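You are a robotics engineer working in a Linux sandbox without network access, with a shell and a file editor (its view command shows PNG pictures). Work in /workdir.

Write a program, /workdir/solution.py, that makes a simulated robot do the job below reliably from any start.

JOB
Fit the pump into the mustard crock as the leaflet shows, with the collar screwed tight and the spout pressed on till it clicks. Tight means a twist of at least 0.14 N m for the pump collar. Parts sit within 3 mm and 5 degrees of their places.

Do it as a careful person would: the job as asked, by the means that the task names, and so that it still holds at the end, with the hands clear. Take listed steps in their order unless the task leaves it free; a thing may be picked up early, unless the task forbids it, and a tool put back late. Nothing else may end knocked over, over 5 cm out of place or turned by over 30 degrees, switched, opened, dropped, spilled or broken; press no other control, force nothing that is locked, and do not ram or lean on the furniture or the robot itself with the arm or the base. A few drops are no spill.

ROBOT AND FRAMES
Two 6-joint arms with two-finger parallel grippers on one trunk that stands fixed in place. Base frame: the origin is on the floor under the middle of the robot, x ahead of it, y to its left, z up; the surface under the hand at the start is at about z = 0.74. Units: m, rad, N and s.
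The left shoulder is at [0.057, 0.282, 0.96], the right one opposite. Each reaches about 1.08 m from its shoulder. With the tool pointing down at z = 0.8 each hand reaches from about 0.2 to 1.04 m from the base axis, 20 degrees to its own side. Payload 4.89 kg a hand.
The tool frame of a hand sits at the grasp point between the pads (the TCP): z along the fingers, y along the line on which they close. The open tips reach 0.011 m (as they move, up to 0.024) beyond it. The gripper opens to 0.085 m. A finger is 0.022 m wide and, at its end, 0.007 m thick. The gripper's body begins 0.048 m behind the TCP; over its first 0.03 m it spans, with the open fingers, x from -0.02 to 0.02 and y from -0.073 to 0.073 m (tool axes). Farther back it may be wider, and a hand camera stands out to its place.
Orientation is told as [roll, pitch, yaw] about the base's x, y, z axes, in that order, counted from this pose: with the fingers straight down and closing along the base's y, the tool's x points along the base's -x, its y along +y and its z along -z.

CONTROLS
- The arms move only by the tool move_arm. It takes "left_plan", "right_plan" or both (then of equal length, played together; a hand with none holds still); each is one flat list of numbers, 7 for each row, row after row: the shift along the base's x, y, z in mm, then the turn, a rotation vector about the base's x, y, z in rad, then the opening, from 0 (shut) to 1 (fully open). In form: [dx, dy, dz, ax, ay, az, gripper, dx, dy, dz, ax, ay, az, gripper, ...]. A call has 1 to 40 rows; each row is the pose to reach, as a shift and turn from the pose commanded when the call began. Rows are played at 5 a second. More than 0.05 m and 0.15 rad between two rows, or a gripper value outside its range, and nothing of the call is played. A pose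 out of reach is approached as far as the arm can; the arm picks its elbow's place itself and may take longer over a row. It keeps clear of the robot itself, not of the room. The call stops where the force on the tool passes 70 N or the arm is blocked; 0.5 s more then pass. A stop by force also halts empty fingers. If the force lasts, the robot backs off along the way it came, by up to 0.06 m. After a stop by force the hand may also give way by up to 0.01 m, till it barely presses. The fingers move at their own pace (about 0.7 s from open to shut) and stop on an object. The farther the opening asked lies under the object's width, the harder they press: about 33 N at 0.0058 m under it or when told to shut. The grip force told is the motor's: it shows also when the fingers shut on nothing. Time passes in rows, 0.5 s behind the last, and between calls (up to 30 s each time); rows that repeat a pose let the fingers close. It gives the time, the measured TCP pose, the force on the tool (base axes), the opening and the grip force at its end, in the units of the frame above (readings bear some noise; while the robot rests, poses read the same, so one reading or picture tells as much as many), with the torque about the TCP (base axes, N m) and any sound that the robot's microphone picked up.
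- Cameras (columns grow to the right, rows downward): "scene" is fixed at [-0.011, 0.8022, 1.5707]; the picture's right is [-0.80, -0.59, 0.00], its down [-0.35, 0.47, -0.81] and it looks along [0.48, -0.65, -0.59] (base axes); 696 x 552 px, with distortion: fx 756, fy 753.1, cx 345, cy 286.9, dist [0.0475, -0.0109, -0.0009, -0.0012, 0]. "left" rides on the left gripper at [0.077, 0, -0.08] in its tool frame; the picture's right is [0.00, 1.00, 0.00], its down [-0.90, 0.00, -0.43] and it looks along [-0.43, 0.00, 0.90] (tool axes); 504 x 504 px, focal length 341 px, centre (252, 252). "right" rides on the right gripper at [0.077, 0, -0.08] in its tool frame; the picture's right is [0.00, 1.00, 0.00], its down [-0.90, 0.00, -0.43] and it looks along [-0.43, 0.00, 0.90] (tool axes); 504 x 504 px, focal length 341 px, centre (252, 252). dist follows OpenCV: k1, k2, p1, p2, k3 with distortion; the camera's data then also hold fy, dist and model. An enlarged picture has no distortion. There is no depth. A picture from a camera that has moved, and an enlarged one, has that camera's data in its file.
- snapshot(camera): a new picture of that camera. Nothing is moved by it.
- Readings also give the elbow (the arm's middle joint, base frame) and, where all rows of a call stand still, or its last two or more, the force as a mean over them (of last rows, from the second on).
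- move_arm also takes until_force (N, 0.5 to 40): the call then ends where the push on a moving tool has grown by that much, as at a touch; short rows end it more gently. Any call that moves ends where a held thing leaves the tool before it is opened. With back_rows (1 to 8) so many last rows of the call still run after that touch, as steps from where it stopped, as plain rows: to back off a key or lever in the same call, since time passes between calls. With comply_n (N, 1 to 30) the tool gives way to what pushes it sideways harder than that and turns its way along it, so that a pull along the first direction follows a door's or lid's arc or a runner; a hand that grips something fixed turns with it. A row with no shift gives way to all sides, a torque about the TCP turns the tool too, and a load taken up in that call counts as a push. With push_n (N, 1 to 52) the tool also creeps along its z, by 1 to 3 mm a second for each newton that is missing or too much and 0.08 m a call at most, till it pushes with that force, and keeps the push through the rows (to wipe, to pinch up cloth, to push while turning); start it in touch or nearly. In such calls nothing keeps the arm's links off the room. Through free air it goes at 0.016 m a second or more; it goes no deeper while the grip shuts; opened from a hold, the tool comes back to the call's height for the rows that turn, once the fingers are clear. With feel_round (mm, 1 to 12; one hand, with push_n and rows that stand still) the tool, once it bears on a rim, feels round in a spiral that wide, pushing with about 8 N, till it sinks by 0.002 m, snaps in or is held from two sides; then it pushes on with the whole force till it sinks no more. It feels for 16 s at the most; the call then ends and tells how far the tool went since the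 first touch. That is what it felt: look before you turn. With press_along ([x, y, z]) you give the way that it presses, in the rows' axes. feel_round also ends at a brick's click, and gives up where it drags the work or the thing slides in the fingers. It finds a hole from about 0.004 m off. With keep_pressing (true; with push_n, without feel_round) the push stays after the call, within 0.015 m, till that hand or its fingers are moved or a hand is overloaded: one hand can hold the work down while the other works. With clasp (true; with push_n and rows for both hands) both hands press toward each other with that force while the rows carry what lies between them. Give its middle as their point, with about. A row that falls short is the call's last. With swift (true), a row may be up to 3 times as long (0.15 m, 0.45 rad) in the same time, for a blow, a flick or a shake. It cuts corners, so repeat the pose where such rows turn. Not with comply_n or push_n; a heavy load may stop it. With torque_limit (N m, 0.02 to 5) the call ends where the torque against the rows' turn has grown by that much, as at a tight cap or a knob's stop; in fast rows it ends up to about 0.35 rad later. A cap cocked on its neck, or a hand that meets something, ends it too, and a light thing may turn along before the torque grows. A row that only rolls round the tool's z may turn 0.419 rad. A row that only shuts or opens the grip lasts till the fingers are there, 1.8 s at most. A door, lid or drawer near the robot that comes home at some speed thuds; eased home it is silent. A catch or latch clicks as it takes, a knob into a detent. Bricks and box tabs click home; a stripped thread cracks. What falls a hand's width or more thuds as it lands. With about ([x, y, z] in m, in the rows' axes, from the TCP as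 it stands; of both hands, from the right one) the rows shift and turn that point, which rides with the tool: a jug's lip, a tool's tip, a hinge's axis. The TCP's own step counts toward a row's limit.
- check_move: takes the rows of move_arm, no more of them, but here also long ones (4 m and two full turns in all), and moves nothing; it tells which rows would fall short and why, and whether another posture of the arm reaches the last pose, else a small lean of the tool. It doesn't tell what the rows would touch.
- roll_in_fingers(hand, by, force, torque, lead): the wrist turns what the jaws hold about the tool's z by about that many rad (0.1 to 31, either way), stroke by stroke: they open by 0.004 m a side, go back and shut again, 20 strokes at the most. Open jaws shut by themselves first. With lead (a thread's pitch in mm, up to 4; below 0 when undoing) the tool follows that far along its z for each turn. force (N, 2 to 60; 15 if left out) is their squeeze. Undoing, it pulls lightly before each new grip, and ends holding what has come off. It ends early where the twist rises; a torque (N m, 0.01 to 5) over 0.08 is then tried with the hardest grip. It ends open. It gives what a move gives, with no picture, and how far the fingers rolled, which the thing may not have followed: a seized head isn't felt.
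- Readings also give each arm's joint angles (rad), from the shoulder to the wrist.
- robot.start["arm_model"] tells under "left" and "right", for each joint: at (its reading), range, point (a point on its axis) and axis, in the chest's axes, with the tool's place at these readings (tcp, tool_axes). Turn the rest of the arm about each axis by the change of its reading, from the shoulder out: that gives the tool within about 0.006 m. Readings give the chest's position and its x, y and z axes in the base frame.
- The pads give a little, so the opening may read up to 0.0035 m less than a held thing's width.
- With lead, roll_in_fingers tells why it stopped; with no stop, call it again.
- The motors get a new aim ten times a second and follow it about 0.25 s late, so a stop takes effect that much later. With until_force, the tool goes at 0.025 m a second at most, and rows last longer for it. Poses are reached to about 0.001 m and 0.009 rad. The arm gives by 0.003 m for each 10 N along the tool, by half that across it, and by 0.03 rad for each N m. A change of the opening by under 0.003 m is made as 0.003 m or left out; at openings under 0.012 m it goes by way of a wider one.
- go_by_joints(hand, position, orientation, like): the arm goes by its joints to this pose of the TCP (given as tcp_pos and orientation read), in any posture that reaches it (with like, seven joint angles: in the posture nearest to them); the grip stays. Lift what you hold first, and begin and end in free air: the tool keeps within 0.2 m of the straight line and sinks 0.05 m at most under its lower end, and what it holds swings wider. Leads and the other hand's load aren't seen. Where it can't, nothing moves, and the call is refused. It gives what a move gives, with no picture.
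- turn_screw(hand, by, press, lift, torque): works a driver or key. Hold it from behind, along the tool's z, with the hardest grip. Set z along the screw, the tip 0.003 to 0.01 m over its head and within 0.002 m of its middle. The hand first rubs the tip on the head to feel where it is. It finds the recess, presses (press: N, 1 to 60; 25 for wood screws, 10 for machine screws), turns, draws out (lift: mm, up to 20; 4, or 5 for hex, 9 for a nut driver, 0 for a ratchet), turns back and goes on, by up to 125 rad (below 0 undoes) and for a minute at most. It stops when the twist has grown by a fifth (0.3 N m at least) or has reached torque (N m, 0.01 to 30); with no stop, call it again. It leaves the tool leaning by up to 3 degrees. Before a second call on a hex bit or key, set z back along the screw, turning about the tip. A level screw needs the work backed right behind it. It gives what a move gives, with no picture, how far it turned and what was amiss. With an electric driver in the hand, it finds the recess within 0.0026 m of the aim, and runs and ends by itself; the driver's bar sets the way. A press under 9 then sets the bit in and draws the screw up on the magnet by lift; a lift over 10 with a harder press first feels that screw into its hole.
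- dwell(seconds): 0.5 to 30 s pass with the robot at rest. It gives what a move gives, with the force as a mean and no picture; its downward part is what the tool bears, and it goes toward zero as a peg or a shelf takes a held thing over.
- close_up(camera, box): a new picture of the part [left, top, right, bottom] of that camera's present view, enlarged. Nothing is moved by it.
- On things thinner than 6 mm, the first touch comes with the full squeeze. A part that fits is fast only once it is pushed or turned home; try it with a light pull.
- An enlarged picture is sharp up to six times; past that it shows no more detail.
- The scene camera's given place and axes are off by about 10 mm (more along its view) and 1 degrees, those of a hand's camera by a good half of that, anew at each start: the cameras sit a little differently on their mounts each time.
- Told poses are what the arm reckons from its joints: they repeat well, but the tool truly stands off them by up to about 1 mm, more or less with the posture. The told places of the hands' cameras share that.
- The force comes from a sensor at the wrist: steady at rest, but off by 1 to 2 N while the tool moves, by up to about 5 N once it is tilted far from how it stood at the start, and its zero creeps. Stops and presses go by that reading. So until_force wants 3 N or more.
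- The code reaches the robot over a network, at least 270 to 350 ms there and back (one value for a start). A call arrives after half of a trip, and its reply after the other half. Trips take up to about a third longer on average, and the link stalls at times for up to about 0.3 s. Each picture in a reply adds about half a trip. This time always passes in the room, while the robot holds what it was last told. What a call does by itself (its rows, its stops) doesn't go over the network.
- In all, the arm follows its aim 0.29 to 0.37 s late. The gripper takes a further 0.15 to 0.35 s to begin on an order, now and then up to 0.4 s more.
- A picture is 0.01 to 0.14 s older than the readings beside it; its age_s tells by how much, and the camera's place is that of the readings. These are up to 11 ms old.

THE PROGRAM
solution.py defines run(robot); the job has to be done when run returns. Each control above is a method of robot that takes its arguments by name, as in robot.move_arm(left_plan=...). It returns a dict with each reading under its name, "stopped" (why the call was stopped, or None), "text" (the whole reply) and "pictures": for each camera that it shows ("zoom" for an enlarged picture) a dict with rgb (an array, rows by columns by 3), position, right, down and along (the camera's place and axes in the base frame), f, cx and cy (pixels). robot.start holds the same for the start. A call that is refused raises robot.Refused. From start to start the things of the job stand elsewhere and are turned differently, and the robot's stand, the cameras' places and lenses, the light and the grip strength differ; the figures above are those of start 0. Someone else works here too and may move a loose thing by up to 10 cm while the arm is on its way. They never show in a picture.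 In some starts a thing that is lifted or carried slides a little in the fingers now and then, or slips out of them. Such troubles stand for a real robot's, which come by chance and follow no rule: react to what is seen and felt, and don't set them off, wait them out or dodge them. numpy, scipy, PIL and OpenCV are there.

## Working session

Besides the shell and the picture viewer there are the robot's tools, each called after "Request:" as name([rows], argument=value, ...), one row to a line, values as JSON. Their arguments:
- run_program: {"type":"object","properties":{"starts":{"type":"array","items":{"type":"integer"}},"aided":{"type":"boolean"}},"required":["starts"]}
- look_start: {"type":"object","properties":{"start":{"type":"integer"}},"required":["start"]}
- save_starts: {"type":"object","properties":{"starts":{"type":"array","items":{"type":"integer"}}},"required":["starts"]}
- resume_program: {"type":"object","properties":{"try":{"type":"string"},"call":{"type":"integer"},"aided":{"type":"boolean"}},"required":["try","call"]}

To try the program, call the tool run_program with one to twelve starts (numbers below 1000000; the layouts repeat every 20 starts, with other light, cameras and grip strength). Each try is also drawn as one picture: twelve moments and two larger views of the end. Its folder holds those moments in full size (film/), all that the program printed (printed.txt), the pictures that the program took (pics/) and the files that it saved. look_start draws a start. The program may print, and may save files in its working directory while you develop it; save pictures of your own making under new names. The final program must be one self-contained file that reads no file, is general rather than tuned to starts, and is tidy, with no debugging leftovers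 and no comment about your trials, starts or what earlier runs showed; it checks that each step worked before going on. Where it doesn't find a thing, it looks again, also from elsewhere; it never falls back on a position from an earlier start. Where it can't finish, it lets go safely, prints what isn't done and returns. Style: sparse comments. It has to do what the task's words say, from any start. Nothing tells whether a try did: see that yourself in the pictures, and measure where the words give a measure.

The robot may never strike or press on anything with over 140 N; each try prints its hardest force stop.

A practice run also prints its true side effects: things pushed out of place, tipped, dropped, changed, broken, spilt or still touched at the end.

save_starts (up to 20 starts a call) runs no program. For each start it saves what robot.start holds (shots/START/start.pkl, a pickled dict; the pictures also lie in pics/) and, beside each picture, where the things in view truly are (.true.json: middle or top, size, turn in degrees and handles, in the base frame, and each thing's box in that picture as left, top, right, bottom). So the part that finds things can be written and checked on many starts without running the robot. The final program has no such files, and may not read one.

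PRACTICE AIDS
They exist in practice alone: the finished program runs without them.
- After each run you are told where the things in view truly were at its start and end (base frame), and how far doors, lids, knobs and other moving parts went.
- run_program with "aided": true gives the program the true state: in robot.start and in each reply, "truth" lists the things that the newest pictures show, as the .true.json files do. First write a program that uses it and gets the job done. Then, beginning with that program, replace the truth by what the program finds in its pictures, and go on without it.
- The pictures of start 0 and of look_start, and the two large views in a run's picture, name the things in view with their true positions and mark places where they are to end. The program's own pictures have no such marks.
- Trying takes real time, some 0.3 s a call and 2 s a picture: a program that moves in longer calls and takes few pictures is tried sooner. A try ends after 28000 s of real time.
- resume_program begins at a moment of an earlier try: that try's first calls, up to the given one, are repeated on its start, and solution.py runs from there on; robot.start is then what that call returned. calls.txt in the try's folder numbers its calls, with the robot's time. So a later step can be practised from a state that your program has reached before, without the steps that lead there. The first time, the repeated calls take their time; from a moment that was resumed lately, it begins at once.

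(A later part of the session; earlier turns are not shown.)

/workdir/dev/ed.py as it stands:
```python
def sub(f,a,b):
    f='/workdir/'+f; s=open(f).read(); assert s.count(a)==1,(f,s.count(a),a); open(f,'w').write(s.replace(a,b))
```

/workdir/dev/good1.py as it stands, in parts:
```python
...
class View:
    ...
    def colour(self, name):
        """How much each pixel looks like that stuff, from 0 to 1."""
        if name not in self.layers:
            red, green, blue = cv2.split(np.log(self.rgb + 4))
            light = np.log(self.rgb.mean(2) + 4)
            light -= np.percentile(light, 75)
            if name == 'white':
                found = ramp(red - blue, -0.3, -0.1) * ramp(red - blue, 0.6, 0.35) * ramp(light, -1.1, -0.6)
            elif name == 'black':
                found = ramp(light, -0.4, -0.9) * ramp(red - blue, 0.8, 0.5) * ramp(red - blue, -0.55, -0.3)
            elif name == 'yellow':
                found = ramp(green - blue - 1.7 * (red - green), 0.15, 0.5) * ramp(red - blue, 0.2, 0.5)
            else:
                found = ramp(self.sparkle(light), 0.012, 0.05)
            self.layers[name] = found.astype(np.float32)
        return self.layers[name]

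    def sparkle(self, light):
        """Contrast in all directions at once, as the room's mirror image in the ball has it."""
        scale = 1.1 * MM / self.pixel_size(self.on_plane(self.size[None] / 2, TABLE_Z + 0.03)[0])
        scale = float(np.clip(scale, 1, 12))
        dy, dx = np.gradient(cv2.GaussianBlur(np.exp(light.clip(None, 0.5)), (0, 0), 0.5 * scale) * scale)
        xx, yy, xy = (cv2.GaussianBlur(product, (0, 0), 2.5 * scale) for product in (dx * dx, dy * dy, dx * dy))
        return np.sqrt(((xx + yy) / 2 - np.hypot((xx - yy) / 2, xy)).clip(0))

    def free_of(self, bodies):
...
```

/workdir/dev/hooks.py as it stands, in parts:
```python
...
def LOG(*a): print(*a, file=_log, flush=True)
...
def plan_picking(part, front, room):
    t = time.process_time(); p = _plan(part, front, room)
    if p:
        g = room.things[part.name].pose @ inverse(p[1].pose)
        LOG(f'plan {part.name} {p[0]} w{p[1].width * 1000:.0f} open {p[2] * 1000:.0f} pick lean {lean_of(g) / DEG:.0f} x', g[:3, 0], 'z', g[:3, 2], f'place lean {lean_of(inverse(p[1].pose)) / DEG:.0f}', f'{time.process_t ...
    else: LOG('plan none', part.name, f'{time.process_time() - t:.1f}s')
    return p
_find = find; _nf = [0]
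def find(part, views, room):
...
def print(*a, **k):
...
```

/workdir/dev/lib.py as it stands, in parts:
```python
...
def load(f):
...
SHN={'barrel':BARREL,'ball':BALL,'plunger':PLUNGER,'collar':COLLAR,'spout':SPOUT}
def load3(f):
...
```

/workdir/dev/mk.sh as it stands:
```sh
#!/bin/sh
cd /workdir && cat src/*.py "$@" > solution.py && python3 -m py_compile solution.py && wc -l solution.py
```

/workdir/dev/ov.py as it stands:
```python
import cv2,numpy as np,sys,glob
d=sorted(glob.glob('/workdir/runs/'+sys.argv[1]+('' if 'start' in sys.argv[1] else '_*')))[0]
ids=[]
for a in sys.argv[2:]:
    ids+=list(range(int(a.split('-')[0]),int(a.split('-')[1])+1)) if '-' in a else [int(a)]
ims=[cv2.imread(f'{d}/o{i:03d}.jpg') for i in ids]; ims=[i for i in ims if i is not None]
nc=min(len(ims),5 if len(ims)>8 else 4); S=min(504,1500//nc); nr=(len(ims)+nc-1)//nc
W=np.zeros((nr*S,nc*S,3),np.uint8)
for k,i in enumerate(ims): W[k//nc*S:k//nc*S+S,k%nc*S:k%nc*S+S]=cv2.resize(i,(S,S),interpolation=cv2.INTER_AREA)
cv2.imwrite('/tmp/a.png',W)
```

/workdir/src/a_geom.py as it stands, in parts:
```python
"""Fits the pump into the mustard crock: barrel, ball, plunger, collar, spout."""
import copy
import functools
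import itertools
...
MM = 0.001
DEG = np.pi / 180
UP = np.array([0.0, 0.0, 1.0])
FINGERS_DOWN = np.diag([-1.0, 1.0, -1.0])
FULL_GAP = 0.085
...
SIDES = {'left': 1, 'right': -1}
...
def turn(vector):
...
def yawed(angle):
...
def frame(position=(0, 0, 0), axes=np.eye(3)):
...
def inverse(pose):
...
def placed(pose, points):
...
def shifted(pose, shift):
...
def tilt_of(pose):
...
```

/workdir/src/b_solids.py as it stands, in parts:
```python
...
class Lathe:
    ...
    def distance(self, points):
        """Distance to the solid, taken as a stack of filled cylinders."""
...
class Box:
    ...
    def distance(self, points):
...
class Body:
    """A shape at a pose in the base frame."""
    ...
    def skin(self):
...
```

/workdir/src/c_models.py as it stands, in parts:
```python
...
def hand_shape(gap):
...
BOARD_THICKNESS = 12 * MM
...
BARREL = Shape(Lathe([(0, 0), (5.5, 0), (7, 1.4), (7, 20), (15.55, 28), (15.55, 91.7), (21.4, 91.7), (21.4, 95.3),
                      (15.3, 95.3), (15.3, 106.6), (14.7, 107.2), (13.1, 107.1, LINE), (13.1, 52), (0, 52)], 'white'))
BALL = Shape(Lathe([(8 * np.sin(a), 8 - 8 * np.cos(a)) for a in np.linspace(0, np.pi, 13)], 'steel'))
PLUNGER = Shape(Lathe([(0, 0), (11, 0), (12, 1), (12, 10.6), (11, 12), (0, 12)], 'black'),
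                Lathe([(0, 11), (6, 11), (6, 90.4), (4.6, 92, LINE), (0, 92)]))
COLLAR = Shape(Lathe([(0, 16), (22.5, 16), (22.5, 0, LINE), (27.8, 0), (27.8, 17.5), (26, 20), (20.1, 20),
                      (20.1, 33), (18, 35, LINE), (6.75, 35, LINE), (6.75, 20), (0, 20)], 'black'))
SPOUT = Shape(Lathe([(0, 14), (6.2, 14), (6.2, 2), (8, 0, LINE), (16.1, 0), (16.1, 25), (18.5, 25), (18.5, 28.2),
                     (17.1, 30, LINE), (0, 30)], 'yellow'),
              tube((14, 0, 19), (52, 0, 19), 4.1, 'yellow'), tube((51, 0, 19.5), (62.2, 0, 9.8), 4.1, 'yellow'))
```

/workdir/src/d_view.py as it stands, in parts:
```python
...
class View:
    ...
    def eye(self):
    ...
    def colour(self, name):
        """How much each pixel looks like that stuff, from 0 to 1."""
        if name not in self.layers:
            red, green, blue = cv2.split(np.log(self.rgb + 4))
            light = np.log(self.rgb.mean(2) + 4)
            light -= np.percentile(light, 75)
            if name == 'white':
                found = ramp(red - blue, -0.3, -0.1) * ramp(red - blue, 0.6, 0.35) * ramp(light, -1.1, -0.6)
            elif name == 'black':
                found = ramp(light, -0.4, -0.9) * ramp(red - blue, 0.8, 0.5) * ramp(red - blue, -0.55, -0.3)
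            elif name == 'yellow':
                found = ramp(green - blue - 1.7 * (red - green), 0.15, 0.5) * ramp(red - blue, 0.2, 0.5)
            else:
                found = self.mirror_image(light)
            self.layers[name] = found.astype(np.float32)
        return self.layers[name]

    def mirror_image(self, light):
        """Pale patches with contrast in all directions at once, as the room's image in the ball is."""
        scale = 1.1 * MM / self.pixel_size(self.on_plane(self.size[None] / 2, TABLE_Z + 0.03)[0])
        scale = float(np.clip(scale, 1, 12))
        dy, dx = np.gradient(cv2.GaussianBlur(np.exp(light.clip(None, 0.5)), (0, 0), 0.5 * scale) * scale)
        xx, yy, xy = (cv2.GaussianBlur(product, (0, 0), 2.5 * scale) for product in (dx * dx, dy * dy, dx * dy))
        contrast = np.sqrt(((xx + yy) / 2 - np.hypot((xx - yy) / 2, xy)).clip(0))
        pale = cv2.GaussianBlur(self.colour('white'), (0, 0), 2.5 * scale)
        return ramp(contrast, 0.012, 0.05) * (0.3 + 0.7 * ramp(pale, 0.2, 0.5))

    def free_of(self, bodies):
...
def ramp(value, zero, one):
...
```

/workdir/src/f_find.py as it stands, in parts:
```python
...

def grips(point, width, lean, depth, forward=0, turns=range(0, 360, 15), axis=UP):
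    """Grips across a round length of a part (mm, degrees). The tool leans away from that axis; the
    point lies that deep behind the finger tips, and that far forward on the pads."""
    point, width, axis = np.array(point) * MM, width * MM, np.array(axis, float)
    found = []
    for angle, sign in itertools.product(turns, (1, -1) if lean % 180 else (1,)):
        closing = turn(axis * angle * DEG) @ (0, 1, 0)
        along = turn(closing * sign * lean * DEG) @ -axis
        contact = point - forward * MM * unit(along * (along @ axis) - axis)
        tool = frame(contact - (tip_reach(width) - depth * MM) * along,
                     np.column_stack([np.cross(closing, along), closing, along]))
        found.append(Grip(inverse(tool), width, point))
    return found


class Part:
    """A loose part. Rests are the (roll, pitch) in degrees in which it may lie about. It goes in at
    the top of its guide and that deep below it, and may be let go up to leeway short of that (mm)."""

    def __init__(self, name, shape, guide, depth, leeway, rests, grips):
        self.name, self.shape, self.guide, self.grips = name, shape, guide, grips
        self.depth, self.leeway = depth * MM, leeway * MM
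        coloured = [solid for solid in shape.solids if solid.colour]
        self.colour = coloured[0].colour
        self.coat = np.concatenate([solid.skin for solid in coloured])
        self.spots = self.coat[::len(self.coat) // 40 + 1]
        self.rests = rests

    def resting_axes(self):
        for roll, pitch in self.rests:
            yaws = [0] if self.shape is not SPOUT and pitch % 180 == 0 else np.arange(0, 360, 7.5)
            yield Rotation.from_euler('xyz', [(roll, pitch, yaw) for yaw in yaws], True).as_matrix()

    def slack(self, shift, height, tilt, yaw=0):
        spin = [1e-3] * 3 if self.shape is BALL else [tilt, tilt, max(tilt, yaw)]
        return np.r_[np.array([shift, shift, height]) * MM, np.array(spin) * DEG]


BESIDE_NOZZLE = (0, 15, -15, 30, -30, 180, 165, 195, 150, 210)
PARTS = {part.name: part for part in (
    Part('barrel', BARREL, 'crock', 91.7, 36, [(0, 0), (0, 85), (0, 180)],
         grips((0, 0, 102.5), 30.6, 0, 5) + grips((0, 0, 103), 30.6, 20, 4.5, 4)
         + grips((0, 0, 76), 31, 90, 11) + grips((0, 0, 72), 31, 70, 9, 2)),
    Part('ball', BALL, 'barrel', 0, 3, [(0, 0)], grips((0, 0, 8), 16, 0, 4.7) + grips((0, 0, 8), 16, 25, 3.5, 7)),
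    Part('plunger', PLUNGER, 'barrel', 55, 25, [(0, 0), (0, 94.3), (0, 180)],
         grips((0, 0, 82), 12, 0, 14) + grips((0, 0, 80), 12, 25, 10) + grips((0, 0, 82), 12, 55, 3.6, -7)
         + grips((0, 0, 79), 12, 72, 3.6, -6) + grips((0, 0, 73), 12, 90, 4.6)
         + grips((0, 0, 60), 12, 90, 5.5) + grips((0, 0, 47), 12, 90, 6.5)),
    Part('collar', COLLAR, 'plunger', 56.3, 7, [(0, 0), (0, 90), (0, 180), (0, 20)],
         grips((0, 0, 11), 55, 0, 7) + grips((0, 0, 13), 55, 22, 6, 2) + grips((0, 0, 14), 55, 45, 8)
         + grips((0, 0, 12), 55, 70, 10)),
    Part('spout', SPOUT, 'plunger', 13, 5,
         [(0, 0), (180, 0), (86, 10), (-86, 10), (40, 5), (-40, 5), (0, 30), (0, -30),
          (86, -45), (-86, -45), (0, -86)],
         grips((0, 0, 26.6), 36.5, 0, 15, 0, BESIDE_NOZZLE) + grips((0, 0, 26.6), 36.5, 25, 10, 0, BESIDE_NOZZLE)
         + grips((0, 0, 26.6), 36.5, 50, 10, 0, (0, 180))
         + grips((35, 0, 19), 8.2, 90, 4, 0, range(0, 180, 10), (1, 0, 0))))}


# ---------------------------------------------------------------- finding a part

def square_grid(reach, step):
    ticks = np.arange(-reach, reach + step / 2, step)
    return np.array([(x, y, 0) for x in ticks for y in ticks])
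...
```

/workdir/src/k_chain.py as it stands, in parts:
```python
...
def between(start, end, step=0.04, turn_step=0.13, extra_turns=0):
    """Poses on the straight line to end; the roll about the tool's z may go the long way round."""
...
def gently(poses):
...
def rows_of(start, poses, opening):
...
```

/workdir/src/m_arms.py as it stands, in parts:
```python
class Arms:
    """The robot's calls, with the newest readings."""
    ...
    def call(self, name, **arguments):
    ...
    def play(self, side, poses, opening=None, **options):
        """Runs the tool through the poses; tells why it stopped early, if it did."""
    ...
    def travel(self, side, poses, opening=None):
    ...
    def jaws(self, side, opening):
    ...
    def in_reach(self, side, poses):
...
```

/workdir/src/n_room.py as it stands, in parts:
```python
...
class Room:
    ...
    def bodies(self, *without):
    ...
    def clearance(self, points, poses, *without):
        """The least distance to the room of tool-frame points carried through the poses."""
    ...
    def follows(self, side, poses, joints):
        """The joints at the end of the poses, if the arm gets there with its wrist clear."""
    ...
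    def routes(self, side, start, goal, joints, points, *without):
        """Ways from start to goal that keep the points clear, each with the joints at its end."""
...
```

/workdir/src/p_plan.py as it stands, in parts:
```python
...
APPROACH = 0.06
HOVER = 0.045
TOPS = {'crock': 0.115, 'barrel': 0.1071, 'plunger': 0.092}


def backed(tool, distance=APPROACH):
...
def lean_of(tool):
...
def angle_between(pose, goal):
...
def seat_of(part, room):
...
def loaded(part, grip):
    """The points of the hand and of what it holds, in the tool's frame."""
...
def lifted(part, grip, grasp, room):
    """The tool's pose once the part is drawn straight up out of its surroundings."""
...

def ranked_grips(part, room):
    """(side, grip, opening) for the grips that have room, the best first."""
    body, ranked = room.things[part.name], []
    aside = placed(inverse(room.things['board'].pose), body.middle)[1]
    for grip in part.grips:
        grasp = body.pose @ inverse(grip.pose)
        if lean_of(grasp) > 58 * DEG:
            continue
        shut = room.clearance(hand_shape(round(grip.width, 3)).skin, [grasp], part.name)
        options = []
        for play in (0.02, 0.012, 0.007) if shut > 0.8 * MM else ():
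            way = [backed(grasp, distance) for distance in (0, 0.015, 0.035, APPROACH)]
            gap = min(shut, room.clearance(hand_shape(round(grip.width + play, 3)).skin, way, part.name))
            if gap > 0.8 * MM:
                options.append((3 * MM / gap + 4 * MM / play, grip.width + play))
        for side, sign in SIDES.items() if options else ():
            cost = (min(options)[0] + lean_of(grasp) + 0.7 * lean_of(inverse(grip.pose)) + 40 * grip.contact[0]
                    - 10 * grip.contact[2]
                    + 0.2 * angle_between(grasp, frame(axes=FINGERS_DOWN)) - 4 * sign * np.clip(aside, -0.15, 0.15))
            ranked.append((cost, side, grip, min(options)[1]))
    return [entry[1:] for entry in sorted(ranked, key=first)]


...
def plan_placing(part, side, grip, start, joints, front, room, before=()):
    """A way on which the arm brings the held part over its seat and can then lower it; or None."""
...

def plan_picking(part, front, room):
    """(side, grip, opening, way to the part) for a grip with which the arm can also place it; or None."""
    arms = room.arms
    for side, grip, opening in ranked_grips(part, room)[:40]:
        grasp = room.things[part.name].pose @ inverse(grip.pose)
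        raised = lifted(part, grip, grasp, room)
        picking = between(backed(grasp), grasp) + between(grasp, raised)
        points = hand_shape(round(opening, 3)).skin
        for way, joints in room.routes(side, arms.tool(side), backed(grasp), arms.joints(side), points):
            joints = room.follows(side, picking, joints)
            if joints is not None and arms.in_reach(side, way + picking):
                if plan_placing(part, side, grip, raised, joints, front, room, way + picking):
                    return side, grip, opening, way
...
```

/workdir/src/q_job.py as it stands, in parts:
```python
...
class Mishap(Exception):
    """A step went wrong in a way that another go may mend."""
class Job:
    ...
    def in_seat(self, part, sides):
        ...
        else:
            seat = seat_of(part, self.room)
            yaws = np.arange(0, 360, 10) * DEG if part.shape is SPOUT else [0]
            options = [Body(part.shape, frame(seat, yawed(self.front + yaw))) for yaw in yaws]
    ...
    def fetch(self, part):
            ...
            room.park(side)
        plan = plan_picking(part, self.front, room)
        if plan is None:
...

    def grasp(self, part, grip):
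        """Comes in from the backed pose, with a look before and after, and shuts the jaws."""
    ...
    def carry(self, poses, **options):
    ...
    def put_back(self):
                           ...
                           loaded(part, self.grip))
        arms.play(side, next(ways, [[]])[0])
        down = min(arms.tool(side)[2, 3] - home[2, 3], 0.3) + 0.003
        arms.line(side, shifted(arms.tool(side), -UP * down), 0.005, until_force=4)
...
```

```bash
cd /workdir; dev/sum.sh 023; dev/mk.sh; cp solution.py dev/good2.py
```

```text
## 023_start200
  measure o10 held ball 2 m0.67 moved [ 0.7 -0.6  0.6] 0 off [ 1.4 -0.  45.3] err [-0.2 -0.2 -0.1] tilt 0.3/1 | guide [-0.5 -0.3  1. ]  e0.70
   [171] stop left None thud [591.  -16.  908.9] [-0.3, 0.3, 1.1] -0.01
## 023_start202
   [98] stop left stopped in row 12 (left hand): the held thing left None [612.4 163.  955.7] [0.4, 0.2, 0.4] 0.01
>> barrel: it slipped out of the fingers
  measure o2 seat barrel 2 m0.25 moved [-0.1  0.4 25.6] 0 off [ 0.7  0.6 25.6] err [ -21.7 -190.5   48.6] tilt 0.5/11 | guide [-0.7  0.4  0.8]  e0.76
  looked again None err [-0.7  0.4  0.8] tilt 0.2/0 []
located barrel None err [-0.2 -1.  -0.7] tilt 8.7/11 [614.  174.9 805.4]
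plan barrel left w31 open 51 pick lean 9 x [-1.  0.  0.] z [ 0.   0.2 -1. ] place lean 0 0.8s
   [273] stop left None thud [590.8 -12.6 909.6] [0.1, -0.2, 1.1] 0.02
  glance o39 spout m0.06 e0.08 err [-41.  -29.3   0.3] tilt 0.0/0 yaw -6.5
>> spout: it is not where it was
  measure o40 seat spout 2 m0.08 moved [1.5 0.5 3.8] 4 off [1.7 0.9 3.8] err [-18.  156.8 157.2] tilt 3.4/0 yaw 101.4 | guide [-0.4  0.4  0.9]  e0.91
  looked again None err [-0.6  0.4  0.8] tilt 0.0/0 ['ball', 'barrel', 'collar', 'plunger']
located spout None err [-0.2 -0.1  0.3] tilt 0.0/0 yaw 0.2 [ 585.5 -171.7  767.3]
  measure o44 held spout 2 m0.88 moved [2.5 1.8 1.3] 7 off [ 2.2  2.5 46.4] err [-0.8  0.5  1.5] tilt 7.2/8 yaw -0.1 | guide [0.1 0.4 0.9]  e0.90
## 023_start206
  glance o8 ball m0.66 e0.62 err [-1.4  0.   0.3] tilt 0.0/0
## 023_start207
  glance o9 ball m0.67 e0.79 err [-0.   0.5 -0.1] tilt 0.0/0
  measure o10 held ball 2 m0.63 moved [ 0.5 -0.2 -0.1] 0 off [ 0.8 -0.5 44.6] err [0.1 0.4 0.5] tilt 0.4/0 | guide [ 0.3 -0.1  1.3]  e0.67
plan plunger left w12 open 32 pick lean 4 x [-1.  -0.  -0.1] z [ 0.1  0.  -1. ] place lean 90 0.7s
## 023_start208
  glance o8 ball m0.67 e0.63 err [-0.5  0.6  0. ] tilt 0.0/0
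   [163] stop left None thud [642.  -64.1 910.4] [0.0, -0.3, 0.2] 0.01
plan spout right w36 open 56 pick lean 25 x [-0.4  0.8  0.4] z [-0.2  0.4 -0.9] place lean 25 0.4s
## 023_start210
   [92] stop left stopped in row 7 (left hand): the held thing left  None [668.9 277.9 922.4] [0.0, 0.3, 0.8] 0.0
>> barrel: it slipped out of the fingers
  measure o2 seat barrel 2 m0.21 moved [-2.4  6.  -2.6] 4 off [-1.9  5.4 -2.6] err [ -29.7 -240.4   21.4] tilt 3.5/0 | guide [-0.4  0.5  0.8]  e0.62
  looked again None err [-0.4  0.5  0.8] tilt 0.2/0 []
located barrel None err [-0.   0.3  0.8] tilt 0.0/0 [670.  278.6 805.9]
   [284] stop left stopped in row 7 (left hand): the held thing left  None [530.3 209.  894.3] [0.3, -0.3, 0.4] 0.02
>> plunger: it slipped out of the fingers
  measure o21 seat plunger 2 m0.34 moved [-3.9 -4.7 19.3] 2 off [-3.1 -6.7 19.3] err [ 109.7 -177.8   94.5] tilt 2.3/0 | guide [-0.2  0.4  0.5]  e0.78
  looked again None err [-0.2  1.3  0.8] tilt 0.1/0 ['ball', 'barrel']
located plunger None err [-0.2  0.4  0.3] tilt 0.0/0 [529.8 209.4 798.3]
  measure o45 held spout 2 m0.86 moved [-0.7  2.6  1.5] 7 off [-0.6  2.5 46.9] err [ 0.2 -0.3  1.8] tilt 6.0/6 yaw 0.4 | guide [ 0.1 -0.2  0.7]  e0.89
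## 023_start212
  measure o10 held ball 2 m0.66 moved [ 1.4 -0.2  1.6] 0 off [ 2.  -0.3 46.7] err [0.7 1.  0.4] tilt 0.1/6 | guide [-0.3  0.3  0.1]  e0.71
   [169] stop left None thud [592.1 -14.5 906.8] [-0.3, -0.3, 0.5] -0.01
## 023_start213
   [174] stop left None thud [591.8 -15.6 910.7] [0.1, -0.2, 0.2] 0.01
## 023_start214
  measure o10 held ball 2 m0.66 moved [ 1.  -0.3 -0.1] 0 off [ 1.1 -0.2 45.2] err [-0.6 -1.5  1.1] tilt 0.3/1 | guide [-0.7 -1.4  1.3]  e0.69
   [170] stop left None thud [640.8 -65.  911.1] [0.2, -0.4, 0.4] 0.0
  glance o23 collar m0.07 e0.09 err [-30.7 -55.8   1.5] tilt 0.0/0
>> collar: it is not where it was
  measure o24 seat collar 2 m0.16 moved [ 2.4 -1.1 -1.9] 5 off [ 3.2 -1.3 -1.9] err [-81.  189.2 110.6] tilt 4.9/0 | guide [-0.5 -0.5  1.3]  e0.80
  looked again None err [-0.8 -0.2  1.3] tilt 0.0/0 ['ball', 'barrel', 'plunger']
located collar None err [-0.4 -0.3  1.3] tilt 0.0/0 [ 723.6 -255.3  770.3]
## 023_start215
  measure o41 seat spout 2 m0.67 moved [-0.6  0.2  0.9] 5 off [-0.7  0.1  0.9] err [-1.3  4.6  1.8] tilt 1.5/0 yaw -10.7 | guide [0.5 0.1 0.3]  e0.84
  glance o43 spout m0.59 e0.55 err [-1.1  3.9  1. ] tilt 0.1/0 yaw -10.5
  glance o44 spout m0.68 e0.66 err [-1.4  3.6  1. ] tilt 0.2/0 yaw -9.4
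## 023_start217
  glance o8 ball m0.67 e0.66 err [-1.3  0.6  0.4] tilt 0.0/0
  measure o10 held ball 2 m0.66 moved [ 0.6 -0.5  0.1] 0 off [ 0.3  0.1 45.5] err [-0.2 -0.5  0.9] tilt 0.1/3 | guide [ 0.6 -0.6  0.8]  e0.78
   [178] stop left None thud [591.6 -64.6 909.5] [0.3, 0.1, 0.5] 0.0
plan spout left w8 open 28 pick lean 12 x [-0.  -1.   0.2] z [-0.1 -0.2 -1. ] place lean 90 0.8s
## 023_start219
1594 solution.py
```

```bash
cd /workdir; tail -14 runs/023_start215/log.txt | cut -c1-190; python3 dev/ov.py 023_start215 39-46; grep -h "seat spout" runs/02[03]*/log.txt | awk '{print $6}' | tr '\n' ' '
```

```text
  glance o43 spout m0.59 e0.55 err [-1.1  3.9  1. ] tilt 0.1/0 yaw -10.5
  glance o44 spout m0.68 e0.66 err [-1.4  3.6  1. ] tilt 0.2/0 yaw -9.4
  grasp None gap 34.8
   roll -0.07  [641.3  34.8 940.7] [-0.4, 0.2, 0.0] 0.01
   [493] stop right None snap [643.1  36.  935.3] [-1.8, -0.6, 23.6] -0.06
  measure o45 seat spout 2 m0.87 moved [ 0.2 -0.  -1.1] 12 off [-0.1  0.4 -1.1] err [-0.2  0.1  0.3] tilt 0.3/0 yaw 0.2 | guide [-0.2 -0.2  0.3]  e0.90
  glance o47 spout m0.87 e0.82 err [0.3 0.3 0.1] tilt 0.1/0 yaw 0.3
  glance o48 spout m0.93 e0.91 err [0.  0.3 0.1] tilt 0.2/0 yaw 0.3
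  grasp None gap 35.6
   roll -0.22  [642.4  35.  939.3] [-0.6, -0.1, 0.3] 0.0
  measure o49 seat spout 2 m0.87 moved [ 0.   0.4 -0.8] 0 off [-0.2  0.5 -0.8] err [0.4 0.2 0.6] tilt 0.4/0 yaw 0.0 | guide [-0.  -0.3  0.3]  e0.88
== spout None at 528 s
>> The pump is fitted.
end [('barrel', [0.641, 0.035, 0.828], 89.0, 0), ('ball', [0.641, 0.035, 0.81], -99.0, 95), ('plunger', [0.642, 0.035, 0.873], 177.0, 0), ('collar', [0.642, 0.035, 0.872], -48.0, 0), ('spout
m0.04 m0.04 m0.82 m0.85 m0.87 m0.88 m0.90 m0.92 m0.91 m0.90 m0.88 m0.88 m0.88 m0.88 m0.88 m0.89 m0.08 m0.84 m0.86 m0.86 m0.88 m0.84 m0.84 m0.87 m0.87 m0.85 m0.86 m0.84 m0.84 m0.86 m0.86 m0.87 m0.90 m0.67 m0.87 m0.87 m0.90 m0.91 m0.85 m0.88 
```

View /tmp/a.png

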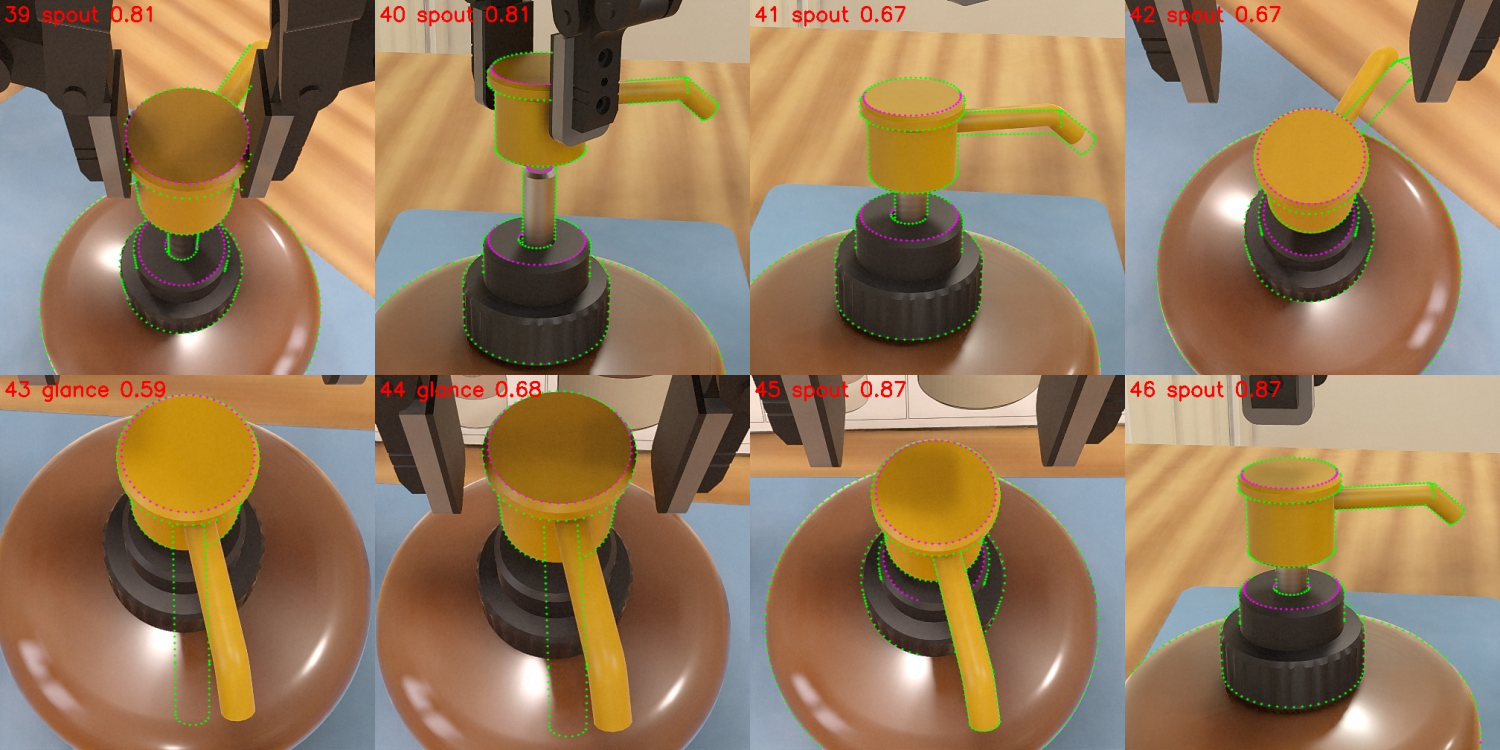

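```bash
cd /workdir; python3 - <<'E'
exec(open('dev/ed.py').read())
sub('src/d_view.py','''        contrast = np.sqrt(((xx + yy) / 2 - np.hypot((xx - yy) / 2, xy)).clip(0))
        pale = cv2.GaussianBlur(self.colour('white'), (0, 0), 2.5 * scale)
        return ramp(contrast, 0.012, 0.05) * (0.3 + 0.7 * ramp(pale, 0.2, 0.5))
''','''        return np.sqrt(((xx + yy) / 2 - np.hypot((xx - yy) / 2, xy)).clip(0))
''')
sub('src/d_view.py','''                found = self.mirror_image(light)
''','''                found = ramp(self.sparkle(light), 0.012, 0.05)
''')
sub('src/d_view.py','''    def mirror_image(self, light):
        """Pale patches with contrast in all directions at once, as the room's image in the ball is."""
''','''    def sparkle(self, light):
        """Contrast in all directions at once, as the room's mirror image in the ball has it."""
''')
sub('src/q_job.py','np.arange(0, 360, 10) * DEG if part.shape is SPOUT','np.arange(0, 360, 4) * DEG if part.shape is SPOUT')

s=open('src/p_plan.py').read()
a=s.index('def plan_picking(')
s=s[:a]+'''Pick = collections.namedtuple('Pick', 'side grip opening way path joints')


def picks(part, grips, room):
    """Ways to take the part: the way ends at the backed pose, the path and joints with the part lifted."""
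    arms = room.arms
    for side, grip, opening in ranked_grips(part, grips, room)[:40]:
        grasp = room.things[part.name].pose @ inverse(grip.pose)
        picking = between(backed(grasp), grasp) + between(grasp, lifted(part, grip, grasp, room))
        points = hand_shape(round(opening, 3)).skin
        for way, joints in room.routes(side, arms.tool(side), backed(grasp), arms.joints(side), points):
            joints = room.follows(side, picking, joints)
            if joints is not None and arms.in_reach(side, way + picking):
                yield Pick(side, grip, opening, way, way + picking, joints)
                break


def plan_picking(part, front, room):
    """A pick after which the arm can also put the part in; or None."""
    for pick in picks(part, part.grips, room):
        if plan_placing(part, pick.side, pick.grip, pick.path[-1], pick.joints, front, room, pick.path):
            return pick
    return None


def laying_tools(part, pick, room):
    """The tool's poses with the part standing, or else lying, on the free table before the board."""
    start, held = pick.path[-1], placed(pick.grip.pose, part.shape.skin)
    pitched = [frame(axes=turn(start[:3, 1] * pitch * DEG) @ start[:3, :3]) for pitch in range(-120, 121)]
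    pitched = [tool for tool in pitched if lean_of(tool) < MOST_LEAN]
    for tilt in (0, np.pi / 2):
        tool = min(pitched, key=lambda tool: abs(tilt_of(tool @ pick.grip.pose) - tilt))
        if abs(tilt_of(tool @ pick.grip.pose) - tilt) > 3 * DEG:
            continue
        turned = [frame(axes=yawed(yaw * DEG)) @ tool for yaw in range(0, 360, 30)]
        turned.sort(key=lambda tool: angle_between(tool, frame(axes=FINGERS_DOWN)))
        for tool, aside in itertools.product(turned[:8], (0.15, 0.28, 0)):
            spot = placed(room.things['board'].pose, (-0.21, aside * SIDES[pick.side], -BOARD_THICKNESS))
            points = placed(tool, held)
            tool = shifted(tool, spot - np.r_[points[:, :2].mean(0), points[:, 2].min()])
            if min(body.distance(placed(tool, held)) for body in room.bodies(part.name)) > 0.03:
                yield tool


def plan_laying(part, room):
    """A pick, and a pose to lay the part in from which it is easier to take; or (None, None)."""
    for pick in picks(part, part.grips + part.spare_grips, room):
        points = hand_shape(round(pick.grip.width + 0.012, 3)).skin
        for tool in laying_tools(part, pick, room):
            if room.clearance(points, [tool, backed(tool)], part.name) < 0.8 * MM:
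                continue
            above = lifted(part, pick.grip, tool, room)
            ways = room.routes(pick.side, pick.path[-1], above, pick.joints, loaded(part, pick.grip), part.name)
            for way, joints in itertools.islice(ways, 1):
                down = between(above, tool) + between(tool, backed(tool))
                if room.follows(pick.side, down, joints) is not None:
                    if room.arms.in_reach(pick.side, pick.path + way + down):
                        return pick, tool @ pick.grip.pose
    return None, None
'''
open('src/p_plan.py','w').write(s)
sub('src/p_plan.py','def ranked_grips(part, room):','def ranked_grips(part, grips, room):')
sub('src/p_plan.py','''    for grip in part.grips:
        grasp = body.pose @ inverse(grip.pose)
        if lean_of(grasp) > 58 * DEG:''','''    for grip in grips:
        grasp = body.pose @ inverse(grip.pose)
        if lean_of(grasp) > MOST_LEAN:''')
sub('src/p_plan.py','HOVER = 0.045\n','HOVER = 0.045\nMOST_LEAN = 58 * DEG\n')
sub('src/a_geom.py','import copy\n','import collections\nimport copy\n')

s=open('src/q_job.py').read()
a=s.index("        plan = plan_picking(part, self.front, room)"); b=s.index('    def grasp(self')
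s=s[:a]+'''        pick, lay = plan_picking(part, self.front, room), None
        if pick is None:
            pick, lay = plan_laying(part, room)
        if pick is None:
            raise Mishap('there is no way to take it')
        self.side, self.grip = pick.side, pick.grip
        if not arms.travel(self.side, pick.way, pick.opening):
            raise Mishap('the hand did not get there')
        self.grasp(part, self.grip)
        room.false_sightings.clear()
        self.held, self.source = part, self.things.pop(part.name).pose
        self.stale.add(part.name)
        tool = arms.tool(self.side)
        eased = shifted(tool, UP * 0.012)
        self.carry(between(tool, eased, 0.005) + gently([eased, lifted(part, self.grip, tool, room)]))
        if lay is not None:
            self.source = lay
            raise Mishap('it has to be laid down for another grip')

'''+s[b:]
open('src/q_job.py','w').write(s)
sub('src/q_job.py','''        arms.play(side, next(ways, [[]])[0])
''','''        arms.play(side, gently([arms.tool(side), *next(ways, [[]])[0]]))
''')

s=open('src/f_find.py').read()
a=s.index("class Part:"); b=s.index('    def resting_axes')
s=s[:a]+'''class Part:
    """A loose part. It goes in at the top of its guide and that deep below it, and may be let go up to
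    leeway short of that (mm). Rests are the (roll, pitch) in degrees in which it may lie about.
    It can be put in from its grips; the spare grips serve only to move it."""

    def __init__(self, name, shape, guide, depth, leeway, rests, grips, spare_grips):
        self.name, self.shape, self.guide = name, shape, guide
        self.depth, self.leeway = depth * MM, leeway * MM
        self.rests, self.grips, self.spare_grips = rests, grips, spare_grips
        coloured = [solid for solid in shape.solids if solid.colour]
        self.colour = coloured[0].colour
        self.coat = np.concatenate([solid.skin for solid in coloured])
        self.spots = self.coat[::len(self.coat) // 40 + 1]

'''+s[b:]
a=s.index("BESIDE_NOZZLE = "); b=s.index('# ---------------------------------------------------------------- finding a part')
s=s[:a]+'''BESIDE_NOZZLE = (0, 15, -15, 30, -30, 180, 165, 195, 150, 210)
PARTS = {part.name: part for part in (
    Part('barrel', BARREL, 'crock', 91.7, 36, [(0, 0), (0, 85), (0, 180)],
         grips(102.5, 30.6, 0, 5) + grips(103, 30.6, 20, 4.5, 4) + grips(76, 31, 90, 11) + grips(72, 31, 70, 9, 2),
         grips(40, 31, 90, 6) + grips(57, 31, 90, 6) + grips(12, 14, 90, 4) + grips(102, 30.6, 60, 5)
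         + grips(36, 31, 135, 8)),
    Part('ball', BALL, 'barrel', 0, 3, [(0, 0)],
         grips(8, 16, 0, 4.7) + grips(8, 16, 25, 3.5, 7) + grips(8, 16, 45, 3, 7), []),
    Part('plunger', PLUNGER, 'barrel', 55, 25, [(0, 0), (0, 94.3), (0, 180)],
         grips(82, 12, 0, 14) + grips(80, 12, 25, 10) + grips(82, 12, 55, 3.6, -7) + grips(79, 12, 72, 3.6, -6)
         + grips(73, 12, 90, 4.6) + grips(60, 12, 90, 5.5) + grips(47, 12, 90, 6.5),
         grips(6, 24, 90, 6) + grips(6, 24, 135, 4) + grips(30, 12, 90, 5) + grips(88, 12, 90, 4)),
    Part('collar', COLLAR, 'plunger', 56.3, 7, [(0, 0), (0, 90), (0, 180), (0, 20), (0, 117)],
         grips(11, 55, 0, 7) + grips(13, 55, 22, 6, 2) + grips(14, 55, 45, 8) + grips(12, 55, 70, 10),
         grips(29, 40, 0, 4) + grips(29, 40, 25, 4) + grips(9, 55, 90, 8) + grips(9, 55, 135, 8)),
    Part('spout', SPOUT, 'plunger', 13, 5,
         [(0, 0), (180, 0), (86, 10), (-86, 10), (40, 5), (-40, 5), (0, 30), (0, -30),
          (86, -45), (-86, -45), (0, -86)],
         grips(26.6, 36.5, 0, 15, 0, BESIDE_NOZZLE) + grips(26.6, 36.5, 25, 10, 0, BESIDE_NOZZLE)
         + grips(26.6, 36.5, 50, 10, 0, (0, 180))
         + grips(19, 8.2, 90, 4, turns=range(0, 180, 10), out=35),
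         grips(12, 32.2, 90, 6) + grips(10, 32.2, 135, 5, 0, BESIDE_NOZZLE)))}


'''+s[b:]
open('src/f_find.py','w').write(s)
sub('src/f_find.py','''def grips(point, width, lean, depth, forward=0, turns=range(0, 360, 15), axis=UP):
    """Grips across a round length of a part (mm, degrees). The tool leans away from that axis; the
    point lies that deep behind the finger tips, and that far forward on the pads."""
    point, width, axis = np.array(point) * MM, width * MM, np.array(axis, float)
''','''def grips(height, width, lean, depth, forward=0, turns=range(0, 360, 15), out=0):
    """Grips across a part at that height, or across a branch that far out along its x (mm, degrees). The tool
    leans away from the axis there; the point lies that deep behind the tips, and that far forward on the pads."""
    point, width, axis = np.array([out, 0, height]) * MM, width * MM, np.eye(3)[0 if out else 2]
''')
# hooks
sub('dev/hooks.py','''        g = room.things[part.name].pose @ inverse(p[1].pose)
''','''        g = room.things[part.name].pose @ inverse(p[1].pose)
''')
s=open('dev/hooks.py').read()
s=s.replace("_find = find;","""_lay = plan_laying
def plan_laying(part, room):
    t = time.process_time(); p, pose = _lay(part, room)
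    if p: LOG(f'>> lay {part.name} {p.side} w{p.grip.width * 1000:.0f} pick lean {lean_of(room.things[part.name].pose @ inverse(p.grip.pose)) / DEG:.0f} tilt {tilt_of(pose) / DEG:.0f}', pose[:3, 3] * 1000, f'{time.process_time() - t:.1f}s')
    return p, pose
_find = find;""")
open('dev/hooks.py','w').write(s)
E
cat > dev/slip.py <<'E'

# lets each part go once, somewhere along its carry
_rng = None; _left = {}; BALL_TOO = 0.5; RANGE = (0.04, 0.26)
_carry = Job.carry
def _carry2(self, poses, **o):
    global _rng
    if _rng is None: _rng = np.random.default_rng(int(self.arms.robot.start['pictures']['left']['rgb'].sum()))
    n = self.held.name; arms, side = self.arms, self.side
    if n not in _left: _left[n] = _rng.uniform(*RANGE) if n != 'ball' or _rng.random() < BALL_TOO else 99
    d = np.cumsum(np.linalg.norm(np.diff([arms.tool(side)[:3, 3]] + [p[:3, 3] for p in poses], axis=0), axis=1))
    if d[-1] > _left[n]:
        k = int(np.argmax(d > _left[n])); _left[n] = 99
        if k > 3: arms.play(side, poses[:k - 3])
        rest = poses[max(k - 3, 0):k + 4]; rest += rest[-1:] * 3
        plan = rows_of(arms.tool(side), rest, 0)
        for i in range(min(2, len(rest) - 3), len(rest)): plan[7 * i + 6] = (self.grip.width + 0.003) / FULL_GAP
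        arms.call('move_arm', **{side + '_plan': plan})
        LOG('>> DROPPED', n, 'from', arms.tool(side)[:3, 3] * 1000)
        arms.jaws(side, 0); poses = [arms.tool(side)]
    else: _left[n] -= d[-1]
    return _carry(self, poses, **o)
Job.carry = _carry2
E
cat > /tmp/t.py <<'E'
exec(open('/workdir/dev/lib.py').read())
class R: 
    start=None
def fake(D,room):
    S=pickle.load(open('/workdir/shots/0/start.pkl','rb')); r=R(); r.start=S; a=Arms(r); a.in_reach=lambda *x:True; room.arms=a
D,V,room=load3('/workdir/runs/022_start15/find05.pkl'); fake(D,room)
rng=np.random.default_rng(0)
for n,tilt in (('barrel',85),('plunger',94.3),('collar',180),('collar',117),('collar',90),('spout',180),('spout',86),('ball',0),('barrel',180),('plunger',180)):
    part=PARTS[n]; keep=room.things.get(n); res=''
    t0=time.time()
    while len(res)<14:
        ax=yawed(rng.uniform(0,6.28))@turn([tilt*DEG,0,0])
        p=placed(room.things['board'].pose,(rng.uniform(-0.1,0.1),rng.uniform(0,0.2)*(1 if n in('barrel','plunger','ball') else -1),0))
        b=Body(part.shape,frame(p-UP*(part.shape.skin@ax[2]).min()-ax@part.shape.middle*(1,1,0),ax))
        if min(x.distance(b.skin()) for x in room.bodies(n,'board'))<0: continue
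        room.things[n]=b
        res+='D' if plan_picking(part,np.pi,room) else 'l' if plan_laying(part,room)[0] else '-'
    print(n,tilt,res,f'{time.time()-t0:.0f}s',flush=True)
    room.things.pop(n)
    if keep: room.things[n]=keep
E
ls shots | head -3; OMP_NUM_THREADS=1 python3 /tmp/t.py
```

```text
0
1
10
barrel 85 DllllDllDDllDl 13sTraceback (most recent call last):
  File "/tmp/t.py", line 17, in <module>
    res+='D' if plan_picking(part,np.pi,room) else 'l' if plan_laying(part,room)[0] else '-'
                ~~~~~~~~~~~~^^^^^^^^^^^^^^^^^
  File "/workdir/src/p_plan.py", line 124, in plan_picking
    if plan_placing(part, pick.side, pick.grip, pick.path[-1], pick.joints, front, room, pick.path):
       ~~~~~~~~~~~~^^^^^^^^^^^^^^^^^^^^^^^^^^^^^^^^^^^^^^^^^^^^^^^^^^^^^^^^^^^^^^^^^^^^^^^^^^^^^^^^
  File "/workdir/src/p_plan.py", line 92, in plan_placing
    for seated in seated_tools(part, grip, start, front, room)[:14]:
                  ~~~~~~~~~~~~^^^^^^^^^^^^^^^^^^^^^^^^^^^^^^^^
  File "/workdir/src/p_plan.py", line 84, in seated_tools
    tool = frame(seat_of(part, room), yawed(front + yaw)) @ inverse(grip.pose)
                 ~~~~~~~^^^^^^^^^^^^
  File "/workdir/src/p_plan.py", line 28, in seat_of
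    seat = mouth_of(part, room) - UP * part.depth
           ~~~~~~~~^^^^^^^^^^^^
  File "/workdir/src/p_plan.py", line 24, in mouth_of
    return placed(room.things[part.guide].pose, UP * TOPS[part.guide])
                  ~~~~~~~~~~~^^^^^^^^^^^^
KeyError: 'barrel'
```

```bash
cd /workdir; python3 - <<'E'
s=open('/tmp/t.py').read()
s=s.replace("    part=PARTS[n]; keep=room.things.get(n); res=''\n","""    part=PARTS[n]; res=''
    D,V,room=load3('/workdir/runs/022_start15/find05.pkl'); fake(D,room); keep=None
    for m in PARTS:
        if m==n: break
        if m=='ball': room.things.pop(m)
        else: room.things[m]=Body(SHN[m],frame(seat_of(PARTS[m],room)))
""")
open('dev/tp.py','w').write(s)
E
OMP_NUM_THREADS=1 python3 dev/tp.py
```

```text
barrel 85 DllllDllDDllDl 13s
plunger 94.3 D-ll---DDll-DD 12s
collar 180 -llll-llllllll 4s
collar 117 DDl-DDDDDlll-l 15s
collar 90 DD-DDlDDDlDDD- 9s
spout 180 llllllllllllll 100s
spout 86 DDlDDD-DDDDDDD 18s
ball 0 DD-DDDD-DDDDD- 7s
barrel 180 llllllllllllll 6s
plunger 180 lllllllllll-ll 7s
```

```bash
cd /workdir; cat > dev/tg.py <<'E'
exec(open('/workdir/dev/lib.py').read())
D,V,room0=load3('/workdir/runs/022_start15/find05.pkl')
rng=np.random.default_rng(0)
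for n,tilt in (('barrel',85),('plunger',94.3),('collar',0),('collar',180),('spout',0),('spout',86),('ball',0),('plunger',0),('barrel',0)):
    if sys.argv[1:] and n not in sys.argv[1:]: continue
    part=PARTS[n]; room=copy.copy(room0); room.things=dict(room0.things)
    for m in PARTS:
        if m==n: break
        if m=='ball': room.things.pop(m)
        else: room.things[m]=Body(SHN[m],frame(seat_of(PARTS[m],room)))
    N=0; bad=[]
    while N<60:
        ax=yawed(rng.uniform(0,6.28))@turn([tilt*DEG,0,0])
        p=placed(room.things['board'].pose,(rng.uniform(-0.1,0.1),rng.uniform(0,0.22)*(1 if n in('barrel','plunger','ball') else -1),0))
        b=Body(part.shape,frame(p-UP*(part.shape.skin@ax[2]).min()-ax@part.shape.middle*(1,1,0),ax))
        ds={k:x.distance(b.skin()) for k,x in room.things.items() if k not in(n,'board')}
        if min(ds.values())<0: continue
        room.things[n]=b; N+=1
        if not ranked_grips(part,part.grips+part.spare_grips,room): bad.append(' '.join(f'{k[:3]}{d*1000:.0f}' for k,d in ds.items() if d<0.045))
    print(n,tilt,len(bad),bad,flush=True)
E
OMP_NUM_THREADS=1 python3 dev/tg.py
```

```text
barrel 85 7 ['sta4 lea14 cro17', 'sta10 lea9 cro10', 'sta3 lea34 cro17', 'sta6 lea28 cro7', 'sta7 cup44 lea42 cro11', 'sta2 lea16 cro34', 'lea26 cro2']
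plunger 94.3 18 ['sta32 lea28 cro16', 'sta41 cup9 cro29', 'lea13 cro10', 'cup43 cro22', 'sta27 lea34 cro11', 'sta16 lea27 cro20', 'lea10 cro8', 'sta4 lea35 cro27', 'sta13 lea10 cro15', 'lea17 cro1', 'sta2 cup39 cro30', 'lea28 cro11', 'cro12', 'lea18 cro1', 'sta21 cup22 cro33', 'sta25 lea33 cro2', 'sta18 cup19 cro19', 'sta6 lea14']
collar 0 0 []
collar 180 0 []
spout 0 1 ['lea40 cro6']
spout 86 2 ['lea12 cro5', 'cro2']
ball 0 15 ['sta37 cro9', 'sta38 cro7', 'sta3 lea37', 'sta8 cro37', 'cro3', 'sta39 cro0', 'sta4 plu38', 'lea30 cro17', 'sta7 cro35', 'sta3 lea38', 'sta42 cro3', 'sta9 lea31', 'sta39 cro2', 'sta9 cro43', 'sta1 cro37']
plunger 0 0 []
barrel 0 0 []
```

```bash
cd /workdir; python3 - <<'E'
exec(open('dev/ed.py').read())
sub('src/f_find.py','grips(8, 16, 45, 3, 7), []),','grips(8, 16, 45, 3, 7) + grips(8, 16, 11, 3, -7), []),')
sub('src/f_find.py','grips(6, 24, 90, 6) + grips(6, 24, 135, 4) + grips(30, 12, 90, 5) + grips(88, 12, 90, 4)),','grips(6, 24, 90, 3) + grips(6, 24, 135, 4) + grips(6, 24, 50, 3) + grips(30, 12, 90, 3)\n         + grips(88, 12, 90, 3, -7) + grips(30, 12, 55, 3, -7) + grips(60, 12, 125, 3, 7)),')
sub('src/f_find.py','''grips(40, 31, 90, 6) + grips(57, 31, 90, 6) + grips(12, 14, 90, 4) + grips(102, 30.6, 60, 5)
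         + grips(36, 31, 135, 8)),''','''grips(40, 31, 90, 4) + grips(57, 31, 90, 4) + grips(12, 14, 90, 3) + grips(12, 14, 130, 3)
         + grips(102, 30.6, 50, 4) + grips(36, 31, 135, 5)),''')
E
OMP_NUM_THREADS=1 python3 dev/tg.py ball plunger barrel
```

```text
barrel 85 5 ['sta3 lea34 cro17', 'sta6 lea28 cro7', 'sta7 cup44 lea42 cro11', 'sta2 lea16 cro34', 'lea26 cro2']
plunger 94.3 19 ['sta12 lea15', 'sta32 lea28 cro16', 'sta41 cup9 cro29', 'lea13 cro10', 'cup43 cro22', 'sta27 lea34 cro11', 'sta16 lea27 cro20', 'lea10 cro8', 'sta4 lea35 cro27', 'sta13 lea10 cro15', 'lea17 cro1', 'sta2 cup39 cro30', 'lea28 cro11', 'cro12', 'lea18 cro1', 'sta21 cup22 cro33', 'sta25 lea33 cro2', 'sta18 cup19 cro19', 'sta6 lea14']
ball 0 5 ['sta1', 'sta3 cro32', 'sta2 cro38', 'sta0 plu3', 'sta0 cro42']
plunger 0 0 []
barrel 0 0 []
```

```bash
cd /workdir; python3 - <<'E'
exec(open('dev/ed.py').read())
sub('src/f_find.py','''grips(6, 24, 90, 3) + grips(6, 24, 135, 4) + grips(6, 24, 50, 3) + grips(30, 12, 90, 3)
         + grips(88, 12, 90, 3, -7) + grips(30, 12, 55, 3, -7) + grips(60, 12, 125, 3, 7)),''','grips(6, 24, 90, 4) + grips(6, 24, 135, 4) + grips(30, 12, 90, 4) + grips(88, 12, 90, 4)),')
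E
dev/mk.sh dev/hooks.py dev/slip.py
```

```text
1764 solution.py
```

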